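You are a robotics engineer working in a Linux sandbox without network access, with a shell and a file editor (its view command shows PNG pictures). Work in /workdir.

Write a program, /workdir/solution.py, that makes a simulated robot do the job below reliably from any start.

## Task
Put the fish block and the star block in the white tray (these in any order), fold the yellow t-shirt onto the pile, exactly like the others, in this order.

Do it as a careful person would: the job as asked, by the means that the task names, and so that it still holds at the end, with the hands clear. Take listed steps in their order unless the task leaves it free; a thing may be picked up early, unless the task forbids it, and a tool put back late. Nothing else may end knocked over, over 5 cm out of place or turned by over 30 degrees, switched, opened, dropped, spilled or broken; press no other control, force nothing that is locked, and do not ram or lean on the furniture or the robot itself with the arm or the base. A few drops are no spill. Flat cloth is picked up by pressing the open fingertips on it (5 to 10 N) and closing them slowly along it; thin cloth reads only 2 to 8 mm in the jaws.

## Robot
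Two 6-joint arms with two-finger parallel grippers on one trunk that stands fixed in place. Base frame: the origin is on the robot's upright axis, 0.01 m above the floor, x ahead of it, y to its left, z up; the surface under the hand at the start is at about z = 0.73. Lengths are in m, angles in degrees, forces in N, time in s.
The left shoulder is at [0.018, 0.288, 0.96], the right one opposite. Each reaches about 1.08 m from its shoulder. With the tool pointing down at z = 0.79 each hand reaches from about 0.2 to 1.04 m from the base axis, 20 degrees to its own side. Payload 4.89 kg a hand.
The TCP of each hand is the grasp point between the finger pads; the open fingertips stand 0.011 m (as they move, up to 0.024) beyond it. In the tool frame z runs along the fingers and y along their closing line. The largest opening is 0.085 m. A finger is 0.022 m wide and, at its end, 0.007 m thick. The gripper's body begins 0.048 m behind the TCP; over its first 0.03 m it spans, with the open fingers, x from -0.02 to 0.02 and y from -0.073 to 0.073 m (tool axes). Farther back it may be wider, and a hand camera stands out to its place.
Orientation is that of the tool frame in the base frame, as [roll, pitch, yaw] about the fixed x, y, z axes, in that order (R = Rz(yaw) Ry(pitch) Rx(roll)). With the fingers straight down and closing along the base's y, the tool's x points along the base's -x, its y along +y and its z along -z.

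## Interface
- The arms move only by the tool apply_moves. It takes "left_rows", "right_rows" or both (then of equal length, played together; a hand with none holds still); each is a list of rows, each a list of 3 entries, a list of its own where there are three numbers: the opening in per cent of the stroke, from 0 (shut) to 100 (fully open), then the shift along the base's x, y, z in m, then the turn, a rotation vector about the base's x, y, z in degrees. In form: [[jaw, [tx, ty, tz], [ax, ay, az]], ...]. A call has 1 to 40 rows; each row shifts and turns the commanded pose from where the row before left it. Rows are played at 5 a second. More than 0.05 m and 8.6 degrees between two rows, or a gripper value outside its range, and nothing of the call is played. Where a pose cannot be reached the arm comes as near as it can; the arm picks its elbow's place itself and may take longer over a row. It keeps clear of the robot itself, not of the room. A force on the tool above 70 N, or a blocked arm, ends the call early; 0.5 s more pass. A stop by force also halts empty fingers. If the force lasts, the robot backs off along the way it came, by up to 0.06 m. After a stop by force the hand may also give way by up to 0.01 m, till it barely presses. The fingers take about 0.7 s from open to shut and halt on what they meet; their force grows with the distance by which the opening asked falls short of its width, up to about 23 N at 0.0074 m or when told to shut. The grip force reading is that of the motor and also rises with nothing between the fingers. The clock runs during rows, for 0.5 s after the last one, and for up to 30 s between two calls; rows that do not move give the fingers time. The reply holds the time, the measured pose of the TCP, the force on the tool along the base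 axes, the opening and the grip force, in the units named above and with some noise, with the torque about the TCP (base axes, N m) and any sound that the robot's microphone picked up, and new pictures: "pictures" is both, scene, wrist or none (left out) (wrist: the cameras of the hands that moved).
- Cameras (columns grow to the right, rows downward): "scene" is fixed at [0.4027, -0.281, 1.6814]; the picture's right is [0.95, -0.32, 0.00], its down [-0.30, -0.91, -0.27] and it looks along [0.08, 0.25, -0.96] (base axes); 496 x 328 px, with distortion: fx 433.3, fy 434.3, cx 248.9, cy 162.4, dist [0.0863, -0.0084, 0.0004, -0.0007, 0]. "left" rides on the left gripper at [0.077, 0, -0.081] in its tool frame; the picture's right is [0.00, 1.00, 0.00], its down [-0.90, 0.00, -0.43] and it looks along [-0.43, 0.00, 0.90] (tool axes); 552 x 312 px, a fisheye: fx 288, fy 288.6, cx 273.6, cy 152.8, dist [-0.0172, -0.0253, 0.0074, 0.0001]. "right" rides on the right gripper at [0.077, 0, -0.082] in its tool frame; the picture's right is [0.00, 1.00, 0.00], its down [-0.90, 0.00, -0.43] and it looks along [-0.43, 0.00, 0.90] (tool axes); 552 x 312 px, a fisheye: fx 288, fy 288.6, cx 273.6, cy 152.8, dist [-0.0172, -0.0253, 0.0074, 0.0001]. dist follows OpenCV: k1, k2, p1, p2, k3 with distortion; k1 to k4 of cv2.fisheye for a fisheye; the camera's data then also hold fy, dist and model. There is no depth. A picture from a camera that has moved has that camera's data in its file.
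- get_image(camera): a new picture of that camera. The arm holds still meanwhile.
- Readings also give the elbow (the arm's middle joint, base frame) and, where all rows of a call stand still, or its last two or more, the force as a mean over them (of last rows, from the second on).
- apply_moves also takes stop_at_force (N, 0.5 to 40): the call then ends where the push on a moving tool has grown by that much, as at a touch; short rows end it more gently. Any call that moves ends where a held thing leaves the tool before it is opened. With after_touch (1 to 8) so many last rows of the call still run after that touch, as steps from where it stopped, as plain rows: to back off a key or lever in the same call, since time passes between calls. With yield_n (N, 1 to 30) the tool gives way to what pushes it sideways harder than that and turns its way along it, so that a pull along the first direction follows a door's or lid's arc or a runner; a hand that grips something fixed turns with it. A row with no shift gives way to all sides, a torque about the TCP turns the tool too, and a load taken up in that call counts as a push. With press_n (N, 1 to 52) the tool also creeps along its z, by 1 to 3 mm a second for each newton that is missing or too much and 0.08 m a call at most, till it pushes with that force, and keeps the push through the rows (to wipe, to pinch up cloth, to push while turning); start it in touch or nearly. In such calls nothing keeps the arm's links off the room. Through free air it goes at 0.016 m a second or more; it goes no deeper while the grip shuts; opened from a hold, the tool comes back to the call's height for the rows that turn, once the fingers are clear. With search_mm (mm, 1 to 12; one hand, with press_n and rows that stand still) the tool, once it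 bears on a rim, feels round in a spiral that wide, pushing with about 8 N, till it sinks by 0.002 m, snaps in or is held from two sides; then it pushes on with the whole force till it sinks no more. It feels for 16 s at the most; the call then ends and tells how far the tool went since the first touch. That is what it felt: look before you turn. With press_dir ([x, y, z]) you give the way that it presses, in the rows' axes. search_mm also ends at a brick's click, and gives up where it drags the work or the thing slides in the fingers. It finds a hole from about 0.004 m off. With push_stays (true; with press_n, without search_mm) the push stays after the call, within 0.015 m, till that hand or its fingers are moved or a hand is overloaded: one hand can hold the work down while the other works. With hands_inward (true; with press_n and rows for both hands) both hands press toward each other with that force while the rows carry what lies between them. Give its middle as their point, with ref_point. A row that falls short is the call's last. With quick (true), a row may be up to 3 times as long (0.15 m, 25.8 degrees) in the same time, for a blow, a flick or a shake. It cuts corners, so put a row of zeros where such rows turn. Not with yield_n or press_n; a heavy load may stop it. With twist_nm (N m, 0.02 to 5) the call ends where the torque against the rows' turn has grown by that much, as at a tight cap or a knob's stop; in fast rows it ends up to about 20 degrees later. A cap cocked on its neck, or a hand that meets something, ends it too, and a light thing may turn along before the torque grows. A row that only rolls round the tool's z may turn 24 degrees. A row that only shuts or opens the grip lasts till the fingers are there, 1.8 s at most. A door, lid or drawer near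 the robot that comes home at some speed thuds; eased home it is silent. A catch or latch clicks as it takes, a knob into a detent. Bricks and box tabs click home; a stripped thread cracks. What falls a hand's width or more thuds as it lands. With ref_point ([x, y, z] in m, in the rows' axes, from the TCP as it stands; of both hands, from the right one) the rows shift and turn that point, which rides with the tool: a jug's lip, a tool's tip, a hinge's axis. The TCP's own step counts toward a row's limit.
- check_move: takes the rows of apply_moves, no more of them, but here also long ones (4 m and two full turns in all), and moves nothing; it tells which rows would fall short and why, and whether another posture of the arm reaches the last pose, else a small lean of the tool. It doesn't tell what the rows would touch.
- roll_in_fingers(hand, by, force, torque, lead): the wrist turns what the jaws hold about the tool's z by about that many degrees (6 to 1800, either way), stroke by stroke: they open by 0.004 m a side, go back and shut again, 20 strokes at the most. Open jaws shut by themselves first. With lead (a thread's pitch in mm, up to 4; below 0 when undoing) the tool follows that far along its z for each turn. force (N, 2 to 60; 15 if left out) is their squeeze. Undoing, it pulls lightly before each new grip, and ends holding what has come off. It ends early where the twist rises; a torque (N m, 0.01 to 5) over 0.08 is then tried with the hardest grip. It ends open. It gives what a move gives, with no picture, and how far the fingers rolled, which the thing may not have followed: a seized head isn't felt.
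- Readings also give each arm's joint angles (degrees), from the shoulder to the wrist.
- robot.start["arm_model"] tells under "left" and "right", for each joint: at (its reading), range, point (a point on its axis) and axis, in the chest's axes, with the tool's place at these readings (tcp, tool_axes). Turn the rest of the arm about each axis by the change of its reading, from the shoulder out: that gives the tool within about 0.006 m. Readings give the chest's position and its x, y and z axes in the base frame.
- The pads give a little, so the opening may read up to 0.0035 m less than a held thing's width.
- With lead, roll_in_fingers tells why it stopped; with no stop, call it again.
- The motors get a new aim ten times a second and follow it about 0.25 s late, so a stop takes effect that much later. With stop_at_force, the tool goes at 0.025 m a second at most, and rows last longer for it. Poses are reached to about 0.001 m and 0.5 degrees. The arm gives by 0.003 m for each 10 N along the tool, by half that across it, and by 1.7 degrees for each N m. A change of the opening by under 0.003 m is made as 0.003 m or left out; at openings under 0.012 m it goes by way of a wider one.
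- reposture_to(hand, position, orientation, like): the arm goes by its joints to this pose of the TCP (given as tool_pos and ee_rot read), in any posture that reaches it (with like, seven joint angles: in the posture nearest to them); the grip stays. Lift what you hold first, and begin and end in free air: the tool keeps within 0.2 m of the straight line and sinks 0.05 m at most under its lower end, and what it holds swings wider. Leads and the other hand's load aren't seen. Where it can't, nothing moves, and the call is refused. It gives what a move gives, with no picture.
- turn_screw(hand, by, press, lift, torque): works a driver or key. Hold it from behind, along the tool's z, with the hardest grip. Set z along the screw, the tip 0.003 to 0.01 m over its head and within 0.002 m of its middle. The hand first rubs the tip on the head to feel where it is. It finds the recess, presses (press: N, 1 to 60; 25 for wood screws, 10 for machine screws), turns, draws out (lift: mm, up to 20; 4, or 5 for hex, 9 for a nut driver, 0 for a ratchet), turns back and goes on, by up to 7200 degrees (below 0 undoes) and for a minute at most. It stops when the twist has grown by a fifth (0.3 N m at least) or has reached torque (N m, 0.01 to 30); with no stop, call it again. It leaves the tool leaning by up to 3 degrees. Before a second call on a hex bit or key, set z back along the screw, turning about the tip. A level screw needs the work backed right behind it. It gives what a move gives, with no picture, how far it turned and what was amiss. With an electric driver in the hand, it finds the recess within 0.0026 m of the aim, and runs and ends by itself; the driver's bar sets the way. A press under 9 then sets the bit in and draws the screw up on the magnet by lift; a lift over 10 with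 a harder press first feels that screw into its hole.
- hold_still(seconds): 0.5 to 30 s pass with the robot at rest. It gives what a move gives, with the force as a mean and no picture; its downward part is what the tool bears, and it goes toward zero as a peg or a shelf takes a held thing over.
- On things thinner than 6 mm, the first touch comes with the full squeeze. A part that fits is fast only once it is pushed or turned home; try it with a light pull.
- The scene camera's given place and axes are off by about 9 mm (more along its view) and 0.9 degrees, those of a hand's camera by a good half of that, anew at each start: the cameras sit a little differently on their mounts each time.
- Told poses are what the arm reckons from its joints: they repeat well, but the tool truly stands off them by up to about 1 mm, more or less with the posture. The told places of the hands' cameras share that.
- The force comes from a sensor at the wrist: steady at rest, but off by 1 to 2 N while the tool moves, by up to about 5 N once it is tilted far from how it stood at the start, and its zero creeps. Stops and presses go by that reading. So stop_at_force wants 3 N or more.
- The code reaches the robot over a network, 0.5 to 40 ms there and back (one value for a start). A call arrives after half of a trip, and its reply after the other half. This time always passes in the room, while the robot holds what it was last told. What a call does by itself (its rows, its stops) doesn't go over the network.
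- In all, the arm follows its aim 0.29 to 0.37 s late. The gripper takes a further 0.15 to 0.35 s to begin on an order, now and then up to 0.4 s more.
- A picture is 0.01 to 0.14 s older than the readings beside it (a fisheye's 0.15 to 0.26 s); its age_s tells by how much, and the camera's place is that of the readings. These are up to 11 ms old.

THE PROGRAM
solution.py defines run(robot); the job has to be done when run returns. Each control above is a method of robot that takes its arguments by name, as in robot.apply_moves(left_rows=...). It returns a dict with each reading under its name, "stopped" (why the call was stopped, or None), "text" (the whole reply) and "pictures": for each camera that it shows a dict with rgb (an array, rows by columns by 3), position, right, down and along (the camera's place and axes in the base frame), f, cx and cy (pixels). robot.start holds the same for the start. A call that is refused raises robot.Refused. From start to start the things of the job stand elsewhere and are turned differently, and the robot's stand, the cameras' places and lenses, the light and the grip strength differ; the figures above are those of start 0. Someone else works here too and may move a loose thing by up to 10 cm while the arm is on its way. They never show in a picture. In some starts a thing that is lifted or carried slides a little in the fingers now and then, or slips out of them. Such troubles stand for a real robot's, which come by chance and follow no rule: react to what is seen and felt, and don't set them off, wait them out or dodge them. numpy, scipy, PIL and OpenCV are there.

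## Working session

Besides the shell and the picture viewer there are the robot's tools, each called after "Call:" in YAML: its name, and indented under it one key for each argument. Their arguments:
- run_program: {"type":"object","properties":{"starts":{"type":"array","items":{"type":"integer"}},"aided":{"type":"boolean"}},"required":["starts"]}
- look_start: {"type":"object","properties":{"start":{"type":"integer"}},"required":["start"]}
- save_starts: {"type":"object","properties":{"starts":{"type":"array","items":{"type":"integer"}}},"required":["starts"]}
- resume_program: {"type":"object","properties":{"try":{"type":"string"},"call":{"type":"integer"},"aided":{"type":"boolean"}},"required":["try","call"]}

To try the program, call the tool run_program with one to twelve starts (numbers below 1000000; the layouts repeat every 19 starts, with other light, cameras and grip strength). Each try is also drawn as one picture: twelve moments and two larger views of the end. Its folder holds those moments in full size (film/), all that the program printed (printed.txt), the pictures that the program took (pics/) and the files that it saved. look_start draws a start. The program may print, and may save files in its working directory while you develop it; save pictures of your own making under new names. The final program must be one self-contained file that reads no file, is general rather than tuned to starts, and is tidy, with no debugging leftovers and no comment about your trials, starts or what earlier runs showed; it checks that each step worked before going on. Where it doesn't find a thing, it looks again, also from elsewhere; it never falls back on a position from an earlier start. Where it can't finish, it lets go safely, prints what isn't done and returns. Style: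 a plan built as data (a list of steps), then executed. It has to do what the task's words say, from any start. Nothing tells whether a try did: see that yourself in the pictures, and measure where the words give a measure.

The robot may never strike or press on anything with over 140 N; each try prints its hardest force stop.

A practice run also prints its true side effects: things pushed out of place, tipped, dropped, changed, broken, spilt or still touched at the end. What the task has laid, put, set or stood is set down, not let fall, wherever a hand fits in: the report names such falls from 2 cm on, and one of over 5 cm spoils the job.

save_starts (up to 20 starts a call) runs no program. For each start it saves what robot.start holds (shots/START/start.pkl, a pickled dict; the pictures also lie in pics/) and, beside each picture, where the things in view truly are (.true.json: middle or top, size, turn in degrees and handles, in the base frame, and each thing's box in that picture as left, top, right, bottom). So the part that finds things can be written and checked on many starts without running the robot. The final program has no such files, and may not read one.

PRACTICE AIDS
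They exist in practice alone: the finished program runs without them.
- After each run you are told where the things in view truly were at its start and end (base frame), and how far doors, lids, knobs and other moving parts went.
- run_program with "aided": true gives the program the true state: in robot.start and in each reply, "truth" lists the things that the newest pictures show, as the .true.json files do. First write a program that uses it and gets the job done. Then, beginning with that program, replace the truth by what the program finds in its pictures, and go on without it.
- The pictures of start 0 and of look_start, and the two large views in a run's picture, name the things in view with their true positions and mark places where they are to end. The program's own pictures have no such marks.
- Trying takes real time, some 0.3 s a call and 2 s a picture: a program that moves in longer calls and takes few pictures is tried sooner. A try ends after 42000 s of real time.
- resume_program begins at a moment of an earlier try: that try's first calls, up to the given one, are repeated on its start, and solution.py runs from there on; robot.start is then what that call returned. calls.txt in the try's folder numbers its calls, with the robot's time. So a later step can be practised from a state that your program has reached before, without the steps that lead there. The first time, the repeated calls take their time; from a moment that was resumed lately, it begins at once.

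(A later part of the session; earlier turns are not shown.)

View /workdir/view/z.png

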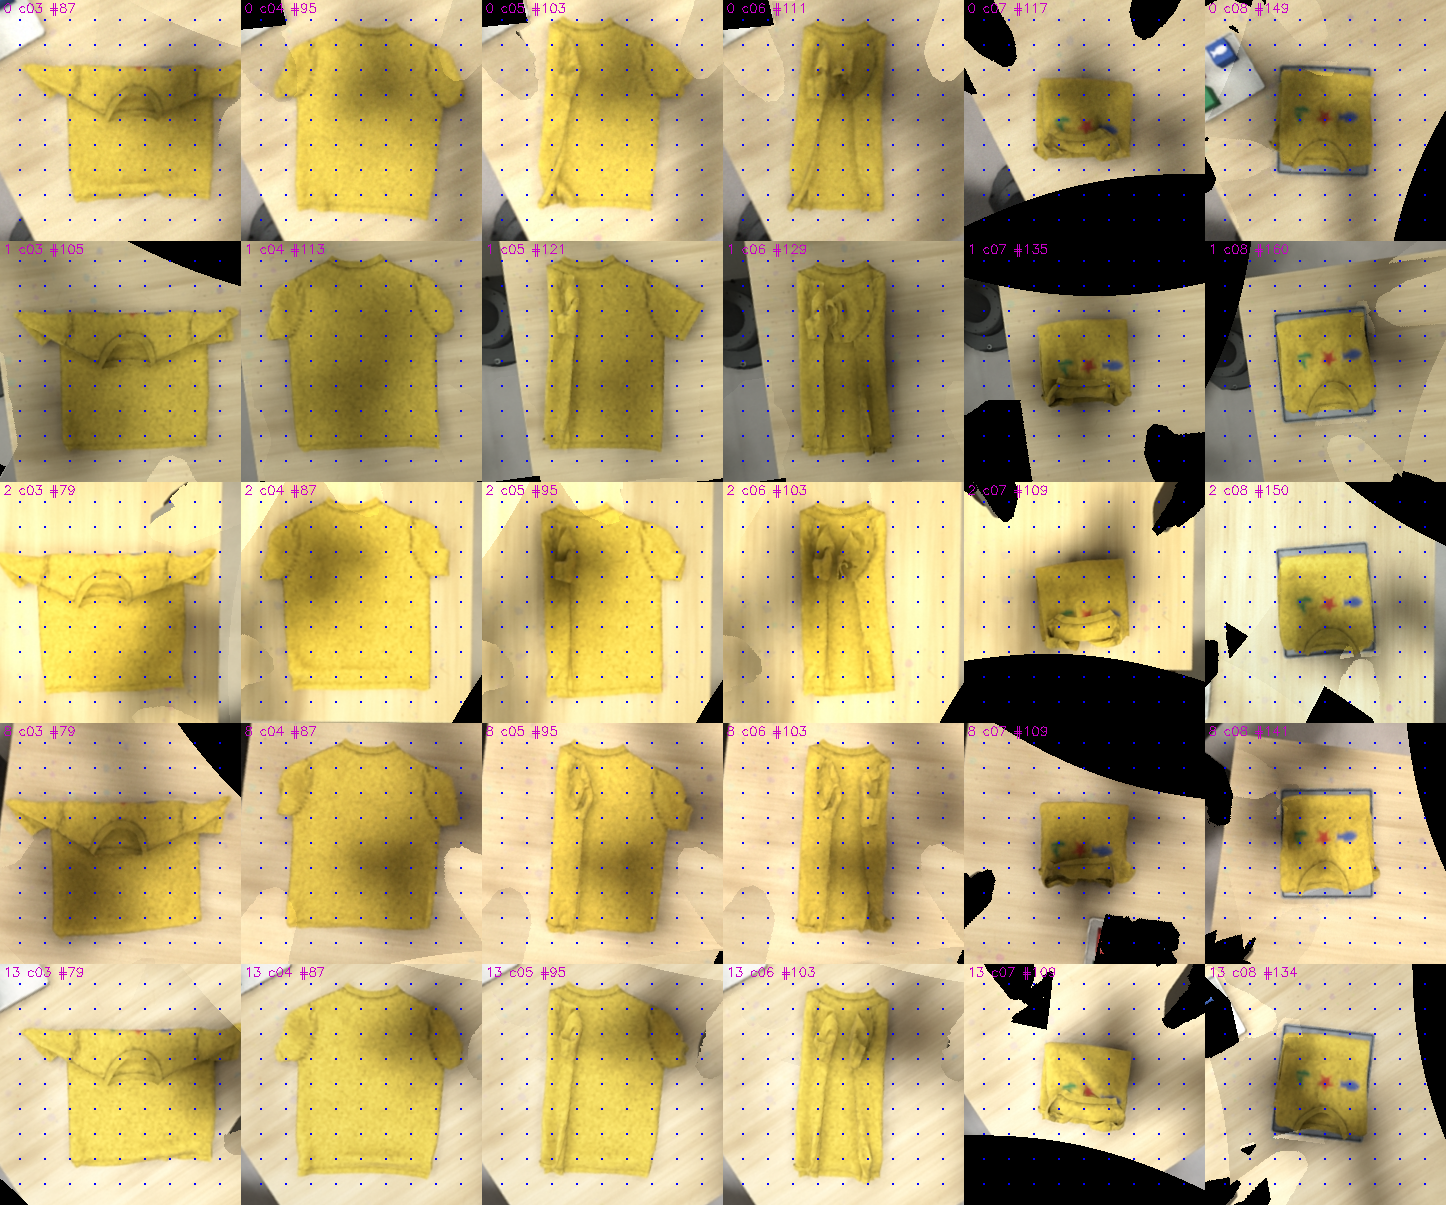

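```bash
cd /workdir && wc -l src/*.py && cat src/a_arm.py
```

```text
  405 src/a_arm.py
  338 src/b_see.py
  298 src/c_plan.py
  320 src/d_job.py
   49 src/e0.py
  100 src/e1.py
   16 src/e2.py
   36 src/e3.py
   48 src/x_dev.py
 1610 total
"""Put two blocks in the white tray, then fold the yellow t-shirt onto its pile.

A hand's pose is the array [x, y, z, tilt_x, tilt_y, yaw, jaw]: the place of the
fingertips, the way the fingers point off the vertical (degrees), the turn about
them (degrees; at 0 they close along y) and the opening (per cent).
"""
import itertools
from dataclasses import dataclass

import cv2
import numpy as np
from scipy import ndimage, optimize, stats
from scipy.spatial.transform import Rotation

HANDS = ("left", "right")
OTHER = {"left": "right", "right": "left"}
INWARD = {"left": -1.0, "right": 1.0}
ARM_AXIS = {"left": np.array([0.06, 0.42, 0.96]), "right": np.array([0.06, -0.42, 0.96])}
UPPER_ARM, FOREARM = 0.425, 0.392
EASY_STRETCH, FULL_STRETCH, LEAST_STRETCH = 0.803, 0.815, 0.18
CAMERA, CAMERA_SLANT = np.array([0.077, 0.0, -0.081]), 25.5
IMPOSSIBLE = 1000.0
UP = np.array([0.0, 0.0, 1.0])
XY, Z, TILT, YAW, JAW = slice(0, 2), 2, slice(3, 5), 5, 6


class Trouble(Exception):
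    """A step cannot be done, or did not work."""


# ---------------------------------------------------------------- geometry

def length(v):
    return np.linalg.norm(v, axis=-1)


def unit(v):
    v = np.asarray(v, float)
    return v / (length(v)[..., None] + 1e-12)


def heading(angle):
    return np.stack([np.cos(np.radians(angle)), np.sin(np.radians(angle))], -1)


def bearing(v):
    return np.degrees(np.arctan2(v[..., 1], v[..., 0]))


def wrap(angle, period=360.0):
    return (angle + period / 2) % period - period / 2


@dataclass
class Frame:
    """A place and a direction on the table, or an array of them."""
    origin: np.ndarray
    angle: float

    @property
    def axes(self):
        return heading(np.add.outer(self.angle, [0.0, 90.0]))

    @property
    def pivot(self):
        return self.origin[..., None, :] if np.ndim(self.angle) else self.origin

    def at(self, local):
        return self.pivot + np.asarray(local, float) @ self.axes

    def local(self, points):
        return (np.asarray(points, float) - self.pivot) @ np.swapaxes(self.axes, -1, -2)

    def outside(self, size, points):
        """How far the points lie outside a rectangle of this size round the frame."""
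        return (abs(self.local(points)) - np.asarray(size) / 2).max(-1)


def rectangle(size, count=2):
    """Points along the edges of a rectangle round the origin, so many to an edge."""
    grid = np.array(list(itertools.product(np.linspace(-0.5, 0.5, count), repeat=2)))
    return grid[abs(grid).max(-1) == 0.5] * size


def pose(xy, z, tilt=(0.0, 0.0), yaw=0.0, jaw=0.0):
    return np.array([xy[0], xy[1], z, tilt[0], tilt[1], yaw, jaw], float)


def altered(poses, up=0.0, jaw=None):
    poses = np.array(poses, float)
    poses[..., Z] += up
    if jaw is not None:
        poses[..., JAW] = jaw
    return poses


def tool_frame(poses):
    """The TCP's place and the tool's axes at these poses."""
    q = np.reshape(poses, (-1, 7))
    tilt = Rotation.from_rotvec(np.c_[q[:, 4], -q[:, 3], np.zeros(len(q))], degrees=True)
    spin = Rotation.from_rotvec(np.outer(q[:, YAW], UP), degrees=True)
    axes = (tilt * spin).as_matrix() * [-1.0, 1.0, -1.0]
    finger = 0.024 - 0.013 * (np.clip(q[:, JAW], 0, 100) / 100) ** 2.2
    tcp = q[:, :3] - axes[:, :, 2] * finger[:, None]
    tcp[:, Z] += 0.009 * abs(axes[:, 2, 0]) + (0.000425 * q[:, JAW] + 0.005) * abs(axes[:, 2, 1])
    shape = np.shape(poses)[:-1]
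    return tcp.reshape(shape + (3,)), axes.reshape(shape + (3, 3))


def pose_of_tool(hand, tcp, axes, jaw):
    """The inverse of tool_frame, with the yaw that this hand's wrist can take."""
    tilt = unit(axes[:2, 2]) * np.degrees(np.arccos(np.clip(-axes[2, 2], -1, 1)))
    upright = Rotation.from_rotvec([-tilt[1], tilt[0], 0], degrees=True).as_matrix() @ axes
    ahead = bearing(tcp - ARM_AXIS[hand])
    result = pose(tcp, tcp[Z], tilt, ahead + wrap(bearing(-upright[:, 0]) - ahead), jaw)
    result[:3] += tcp - tool_frame(result)[0]
    return result


# ---------------------------------------------------------------- the arms

class Posture:
    """How an arm stands at the given poses of its hand."""

    RADII = np.array([0.055, 0.038, 0.04, 0.04, 0.04, 0.02, 0.014, 0.022])

    def __init__(self, hand, poses):
        self.hand = hand
        self.jaw = np.asarray(poses)[..., JAW, None]
        self.tcp, self.axes = tool_frame(poses)
        self.wrist = self.tcp - 0.242 * self.axes[..., 2]
        out = (self.wrist - ARM_AXIS[hand])[..., XY]
        swing = bearing(out) - INWARD[hand] * np.degrees(np.arcsin(np.minimum(1, 0.134 / length(out))))
        self.ahead = np.concatenate([heading(swing), np.zeros(np.shape(swing) + (1,))], -1)
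        across = np.cross(UP, self.ahead)
        self.inward = INWARD[hand] * across
        self.link = unit(np.cross(self.axes[..., 2], across))
        self.forearm_end = self.wrist - 0.1 * self.link - 0.127 * self.inward
        self.stretch = length(self.forearm_end - ARM_AXIS[hand])

    def possible(self):
        """Within the joints' ranges and clear of the trunk."""
        roll = np.degrees(np.arccos(np.clip(-(self.axes[..., 0] * self.link).sum(-1), -1, 1)))
        return ((self.stretch < FULL_STRETCH) & (self.stretch > LEAST_STRETCH)
                & (roll < 168) & (self.tcp[..., 0] > 0.28))

    def capsules(self):
        """The ends of the rods that stand for elbow, forearm, wrist, gripper and camera."""
        x, y, z = np.moveaxis(self.axes, -1, 0)
        span = self.forearm_end - ARM_AXIS[self.hand]
        bend = (self.stretch ** 2 + UPPER_ARM ** 2 - FOREARM ** 2) / (2 * UPPER_ARM * self.stretch)
        rise = np.arctan2(span[..., Z], (span * self.ahead).sum(-1)) + np.arccos(np.clip(bend, -1, 1))
        elbow = ARM_AXIS[self.hand] + UPPER_ARM * (np.cos(rise)[..., None] * self.ahead
                                                   + np.sin(rise)[..., None] * UP)
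        knuckles, tips, camera = self.tcp - 0.07 * z, self.tcp + 0.005 * z, self.tcp + 0.077 * x - 0.09 * z
        rods = [(elbow + 0.147 * self.inward, elbow + 0.027 * self.inward),
                (elbow, self.forearm_end),
                (self.forearm_end - 0.02 * self.inward, self.forearm_end + 0.12 * self.inward),
                (self.wrist - 0.12 * self.link, self.wrist),
                (self.wrist - 0.02 * z, self.tcp - 0.1 * z),
                (knuckles - 0.05 * y, knuckles + 0.05 * y),
                (tips - 0.000425 * self.jaw * y, tips + 0.000425 * self.jaw * y),
                (camera, camera - 0.02 * z)]
        return np.stack([rod[0] for rod in rods], -2), np.stack([rod[1] for rod in rods], -2)


def segment_distance(a, b, c, d):
    u, v, w = b - a, d - c, a - c
    uu, uv, vv, uw, vw = [(p * q).sum(-1) + 1e-12 for p, q in ((u, u), (u, v), (v, v), (u, w), (v, w))]
    s = np.clip((uv * vw - vv * uw) / (uu * vv - uv * uv + 1e-14), 0, 1)
    t = np.clip((uv * s + vw) / vv, 0, 1)
    s = np.clip((uv * t - uw) / uu, 0, 1)
    return length(w + s[..., None] * u - t[..., None] * v)


def arm_gap(poses):
    """The free space between the two arms; poses holds those of both hands."""
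    a, b = (end[..., :, None, :] for end in Posture("left", poses["left"]).capsules())
    c, d = (end[..., None, :, :] for end in Posture("right", poses["right"]).capsules())
    return (segment_distance(a, b, c, d) - Posture.RADII[:, None] - Posture.RADII).min((-1, -2))


def within_reach(hand, poses, most=60.0, stretch=EASY_STRETCH):
    """The poses with the fingers pointed outward as far as the arm needs to get there."""
    poses = np.asarray(poses, float)
    extra = np.arange(0.0, most + 1, 2.0)
    outward = unit(poses[..., XY] - ARM_AXIS[hand][XY])
    trials = np.repeat(poses[..., None, :], len(extra), -2)
    trials[..., TILT] += extra[:, None] * outward[..., None, :]
    best = np.maximum(Posture(hand, trials).stretch, stretch).argmin(-1)
    return np.take_along_axis(trials, np.asarray(best)[..., None, None], -2)[..., 0, :]


def hand_options(hand, track, partner, closing, floor):
    """The best ways (costs, tracks) for one hand to hold itself along a track."""
    leans = np.array([0.0] if partner is None else [0.0, 8.0, 16.0, 26.0])
    leaning = np.repeat(track[None], len(leans), 0)
    if partner is not None:
        leaning[..., TILT] += leans[:, None, None] * unit(partner[:, XY] - track[:, XY])
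    leaning = within_reach(hand, leaning)
    ahead = bearing(track[:, XY] - ARM_AXIS[hand][XY])
    yaws = np.ravel(np.add.outer(closing, [90.0, -90.0]))
    middle = (ahead - track[:, YAW]).mean()
    trials = np.repeat(leaning[:, None], len(yaws), 1)
    trials[..., YAW] += (middle + wrap(yaws - middle))[:, None]
    arm = Posture(hand, trials)
    twist = abs(trials[..., YAW] - ahead).max(-1)
    camera = (arm.tcp + arm.axes @ CAMERA)[..., Z].min(-1) - floor
    slant = length(trials[..., TILT] - track[:, TILT]) * np.where(track[:, Z] > floor + 0.15, 0.4, 1.0)
    cost = (slant[..., 0] ** 2 / 60 + slant.max(-1) ** 2 / 100 + 200 * arm.axes[..., 0, 2, 1] ** 2
            + twist / 40 + IMPOSSIBLE * (~arm.possible().all(-1) | (twist > 160) | (camera < 0.04)))
    order = cost.argsort(-1)[:, :8]
    rows = np.arange(len(leans))[:, None]
    return cost[rows, order].ravel(), trials[rows, order].reshape(-1, len(track), 7)


@dataclass
class Stroke:
    """Tracks of fingertips, one for each hand used, from taking hold to letting go.

    The tracks' yaws are turns from the first pose on; closing lists, for each
    track, the directions in which the fingers may close at that pose.
    """
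    tracks: list
    closing: list
    speed: float = 0.12
    jaw: float = 45.0

    def assigned(self, floor, hands=None):
        """The cost of the best sharing among the hands, and each hand's poses."""
        tracks = np.asarray(self.tracks, float)
        partners = tracks[::-1] if len(tracks) == 2 else [None]
        best = (IMPOSSIBLE, None)
        for order in [hands] if hands else itertools.permutations(HANDS, len(tracks)):
            costs, ways = zip(*[hand_options(*each, floor) for each in zip(order, tracks, partners, self.closing)])
            if sum(cost.min() for cost in costs) >= best[0]:
                continue
            total = costs[0]
            if len(tracks) == 2:
                first, second = [np.concatenate([way, altered(way[:, [0, -1]], 0.07)], 1) for way in ways]
                gap = arm_gap({order[0]: first[:, None], order[1]: second[None]}).min(-1)
                total = total[:, None] + costs[1] + 600 * np.maximum(0.025 - gap, 0) + IMPOSSIBLE * (gap < 0.008)
            pick = np.unravel_index(total.argmin(), total.shape)
            if total[pick] < best[0]:
                best = (total[pick], {hand: way[k] for hand, way, k in zip(order, ways, pick)})
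        return best


def viewing_poses(hand, now, target, height, aims, twists):
    """The cost and the poses from which a hand's camera sees the target from as nearly above as it can.

    aims: how far below the picture's middle the target lies at each pose, in degrees.
    """
    out = target[XY] - ARM_AXIS[hand][XY]
    yaws = sorted(bearing(out) + np.array(twists), key=lambda yaw: 2 * abs(yaw - now[YAW]) + abs(yaw - bearing(out)))
    for back in (0.0, 0.03, -0.05, 0.06, -0.1, 0.1, 0.15, -0.15, 0.2, 0.26, 0.33, 0.4, 0.5, 0.65, 0.8):
        eye = target + np.r_[-back * unit(out), height]
        sight = unit(target - eye)
        for yaw in yaws:
            x = -np.r_[heading(yaw), 0.0]
            x = unit(x - sight * (x @ sight))
            nods = Rotation.from_rotvec(np.outer(CAMERA_SLANT + np.array(aims), [0, 1, 0]), degrees=True).as_matrix()
            poses = np.array([pose_of_tool(hand, eye - axes @ CAMERA, axes, 100.0)
                              for axes in np.column_stack([x, np.cross(sight, x), sight]) @ nods])
            arm = Posture(hand, poses)
            if arm.possible().all() and 0.24 < arm.stretch.min() and arm.stretch.max() < 0.805:
                return 5 * abs(back) + length(out), poses
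    return IMPOSSIBLE, []


def stations(tracks):
    """Tracks by hand as a list of stations, each with one pose for every hand."""
    return [dict(zip(tracks, poses)) for poses in zip(*tracks.values())]


class Arms:
    """Moves the hands through poses."""

    def __init__(self, robot):
        self.robot = robot
        self.reply = robot.start
        self.now = {hand: self.measured(hand, min(100.0, self.width(hand) / 0.00085)) for hand in HANDS}

    def width(self, hand):
        return self.reply[hand + "_width"]

    def force(self, hand):
        return np.array(self.reply[hand + "_contact_force"])

    def measured(self, hand, jaw):
        axes = Rotation.from_euler("xyz", self.reply[hand + "_ee_rot"], degrees=True).as_matrix()
        return pose_of_tool(hand, np.array(self.reply[hand + "_tool_pos"]), axes, jaw)

    def sampled(self, route, speed, spin):
        """Both hands' poses, one for each row, from where they are along a list of stations."""
        path = {hand: [self.now[hand]] for hand in HANDS}
        for station in route:
            steps = {hand: station.get(hand, path[hand][-1]) - path[hand][-1] for hand in HANDS}
            seconds = max(max(length(step[:3]) / station.get("speed", speed),
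                              (length(step[TILT]) + abs(step[YAW])) / spin) for step in steps.values())
            count = max(station.get("rows", 1), int(np.ceil(5 * seconds)))
            for hand, step in steps.items():
                path[hand].extend(path[hand][-1] + np.outer(np.arange(1, count + 1) / count, step))
        return {hand: np.array(poses) for hand, poses in path.items()}

    def fitted(self, route, speed, spin):
        path = self.sampled(route, speed, spin)
        for hand in HANDS:
            if any(hand in station for station in route):
                path[hand][1:] = within_reach(hand, path[hand][1:], 30.0, FULL_STRETCH - 0.001)
        return path

    def is_clear(self, route):
        path = self.fitted(route, 0.15, 40.0)
        gap = arm_gap(path)
        moving = [hand for hand in HANDS if any(hand in station for station in route)]
        return (gap[1:].min() > min(0.007, gap[0] - 0.002)
                and all(Posture(hand, path[hand][1:]).possible().all() for hand in moving))

    def move(self, route, speed=0.22, spin=42.0, **options):
        """Play a list of stations; tells whether the hands got to its end."""
        path = self.fitted(route, speed, spin)
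        hands = [hand for hand in HANDS if any(hand in station for station in route)]
        rows = {}
        for hand in hands:
            tcp, axes = tool_frame(path[hand])
            shifts = np.diff(tcp, axis=0)
            turns = Rotation.from_matrix(axes[1:] @ axes[:-1].transpose(0, 2, 1)).as_rotvec(degrees=True)
            if length(shifts).max() > 0.0499 or length(turns).max() > 8.59:
                options["quick"] = True
            jaws = np.clip(path[hand][1:, JAW], 0, 100).round(3)
            rows[hand] = [list(row) for row in zip(jaws.tolist(), shifts.round(6).tolist(), turns.round(4).tolist())]
        total = len(rows[hands[0]])
        for first in range(0, total, 40):
            self.reply = self.robot.apply_moves(
                **{hand + "_rows": rows[hand][first:first + 40] for hand in hands}, **options)
            cut_short = bool(self.reply["stopped"]) or "out of reach" in self.reply["text"]
            for hand in hands:
                aim = path[hand][min(first + 40, total)]
                reached = self.measured(hand, aim[JAW])
                astray = cut_short or "press_n" in options or length(reached[:3] - aim[:3]) > 0.005
                self.now[hand] = reached if astray else aim
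            if cut_short:
                return False
        return True

    def here(self, hands, up=0.0, jaw=None):
        return {hand: altered(self.now[hand], up, jaw) for hand in hands}

    def pinch(self, hands):
        """Press the open fingertips on the cloth and shut them along it."""
        shut = {}
        for hand in hands:
            tcp, axes = tool_frame(self.now[hand])
            shut[hand] = pose_of_tool(hand, tcp + 0.0002 * axes[:, 0], axes, 0.0)
        self.move([{**self.here(hands), "rows": 2}, shut, {"rows": 2}], press_n=7)

    def let_go(self, hands, jaw, up):
        opened, raised = self.here(hands, 0.001, jaw), self.here(hands, up, jaw)
        for _ in range(3):
            if self.move([opened, {"rows": 3}, raised]):
                return

    def rest_pose(self, hand, z, out=0.7):
        return pose((0.45, -out * INWARD[hand]), z, jaw=self.now[hand][JAW])

    def go(self, goal, height, speed=0.5, wait=0):
        """Travel to the goal poses by a way that is this high at least; speed is that of the last stretch."""
        route = self.route_to(goal, height) or self.route_to(goal, height - 0.045)
        if not route:
            raise Trouble("the arms are in each other's way")
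        if not self.move(route + [{**goal, "speed": speed}] + [{}] * wait, 0.5, 100.0):
            raise Trouble("an arm was held up on its way")

    def route_to(self, goal, height):
        """A way to above the goal poses that keeps the arms apart, or None."""
        def raised(poses):
            return {hand: within_reach(hand, altered(q, max(0.0, height - q[Z])), 30.0, FULL_STRETCH - 0.004)
                    for hand, q in poses.items()}

        def drawn_back(hand, way):
            q = start[hand].copy()
            q[XY] += way * unit(self.rest_pose(hand, 0.0, 0.5)[XY] - q[XY])
            return q

        def detours(origin):
            yield []
            yield from ([{hand: end[hand]}] for hand in goal)
            for share, out in itertools.product((0.3, 0.6, 1.0), (0.4, 0.7)):
                aside = {hand: q + share * (self.rest_pose(hand, q[Z], out) - q) for hand, q in origin.items()}
                yield [aside]
                for hand in goal:
                    yield [{OTHER[hand]: aside[OTHER[hand]]}, {hand: end[hand]}]
                    yield [aside, {hand: end[hand]}]

        start, end = raised(self.now), raised(goal)
        lift = {hand: q for hand, q in start.items() if q[Z] > self.now[hand][Z] + 0.002}
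        escapes = [{hand: drawn_back(hand, way) for hand in hands}
                   for way in (0.1, 0.3) for hands in (HANDS, HANDS[:1], HANDS[1:])]
        for escape in [{}] + escapes:
            for detour in detours({**start, **escape}):
                route = [station for station in (lift, escape, *detour, end) if station]
                if self.is_clear(route + [goal]):
                    return route
        return None
```

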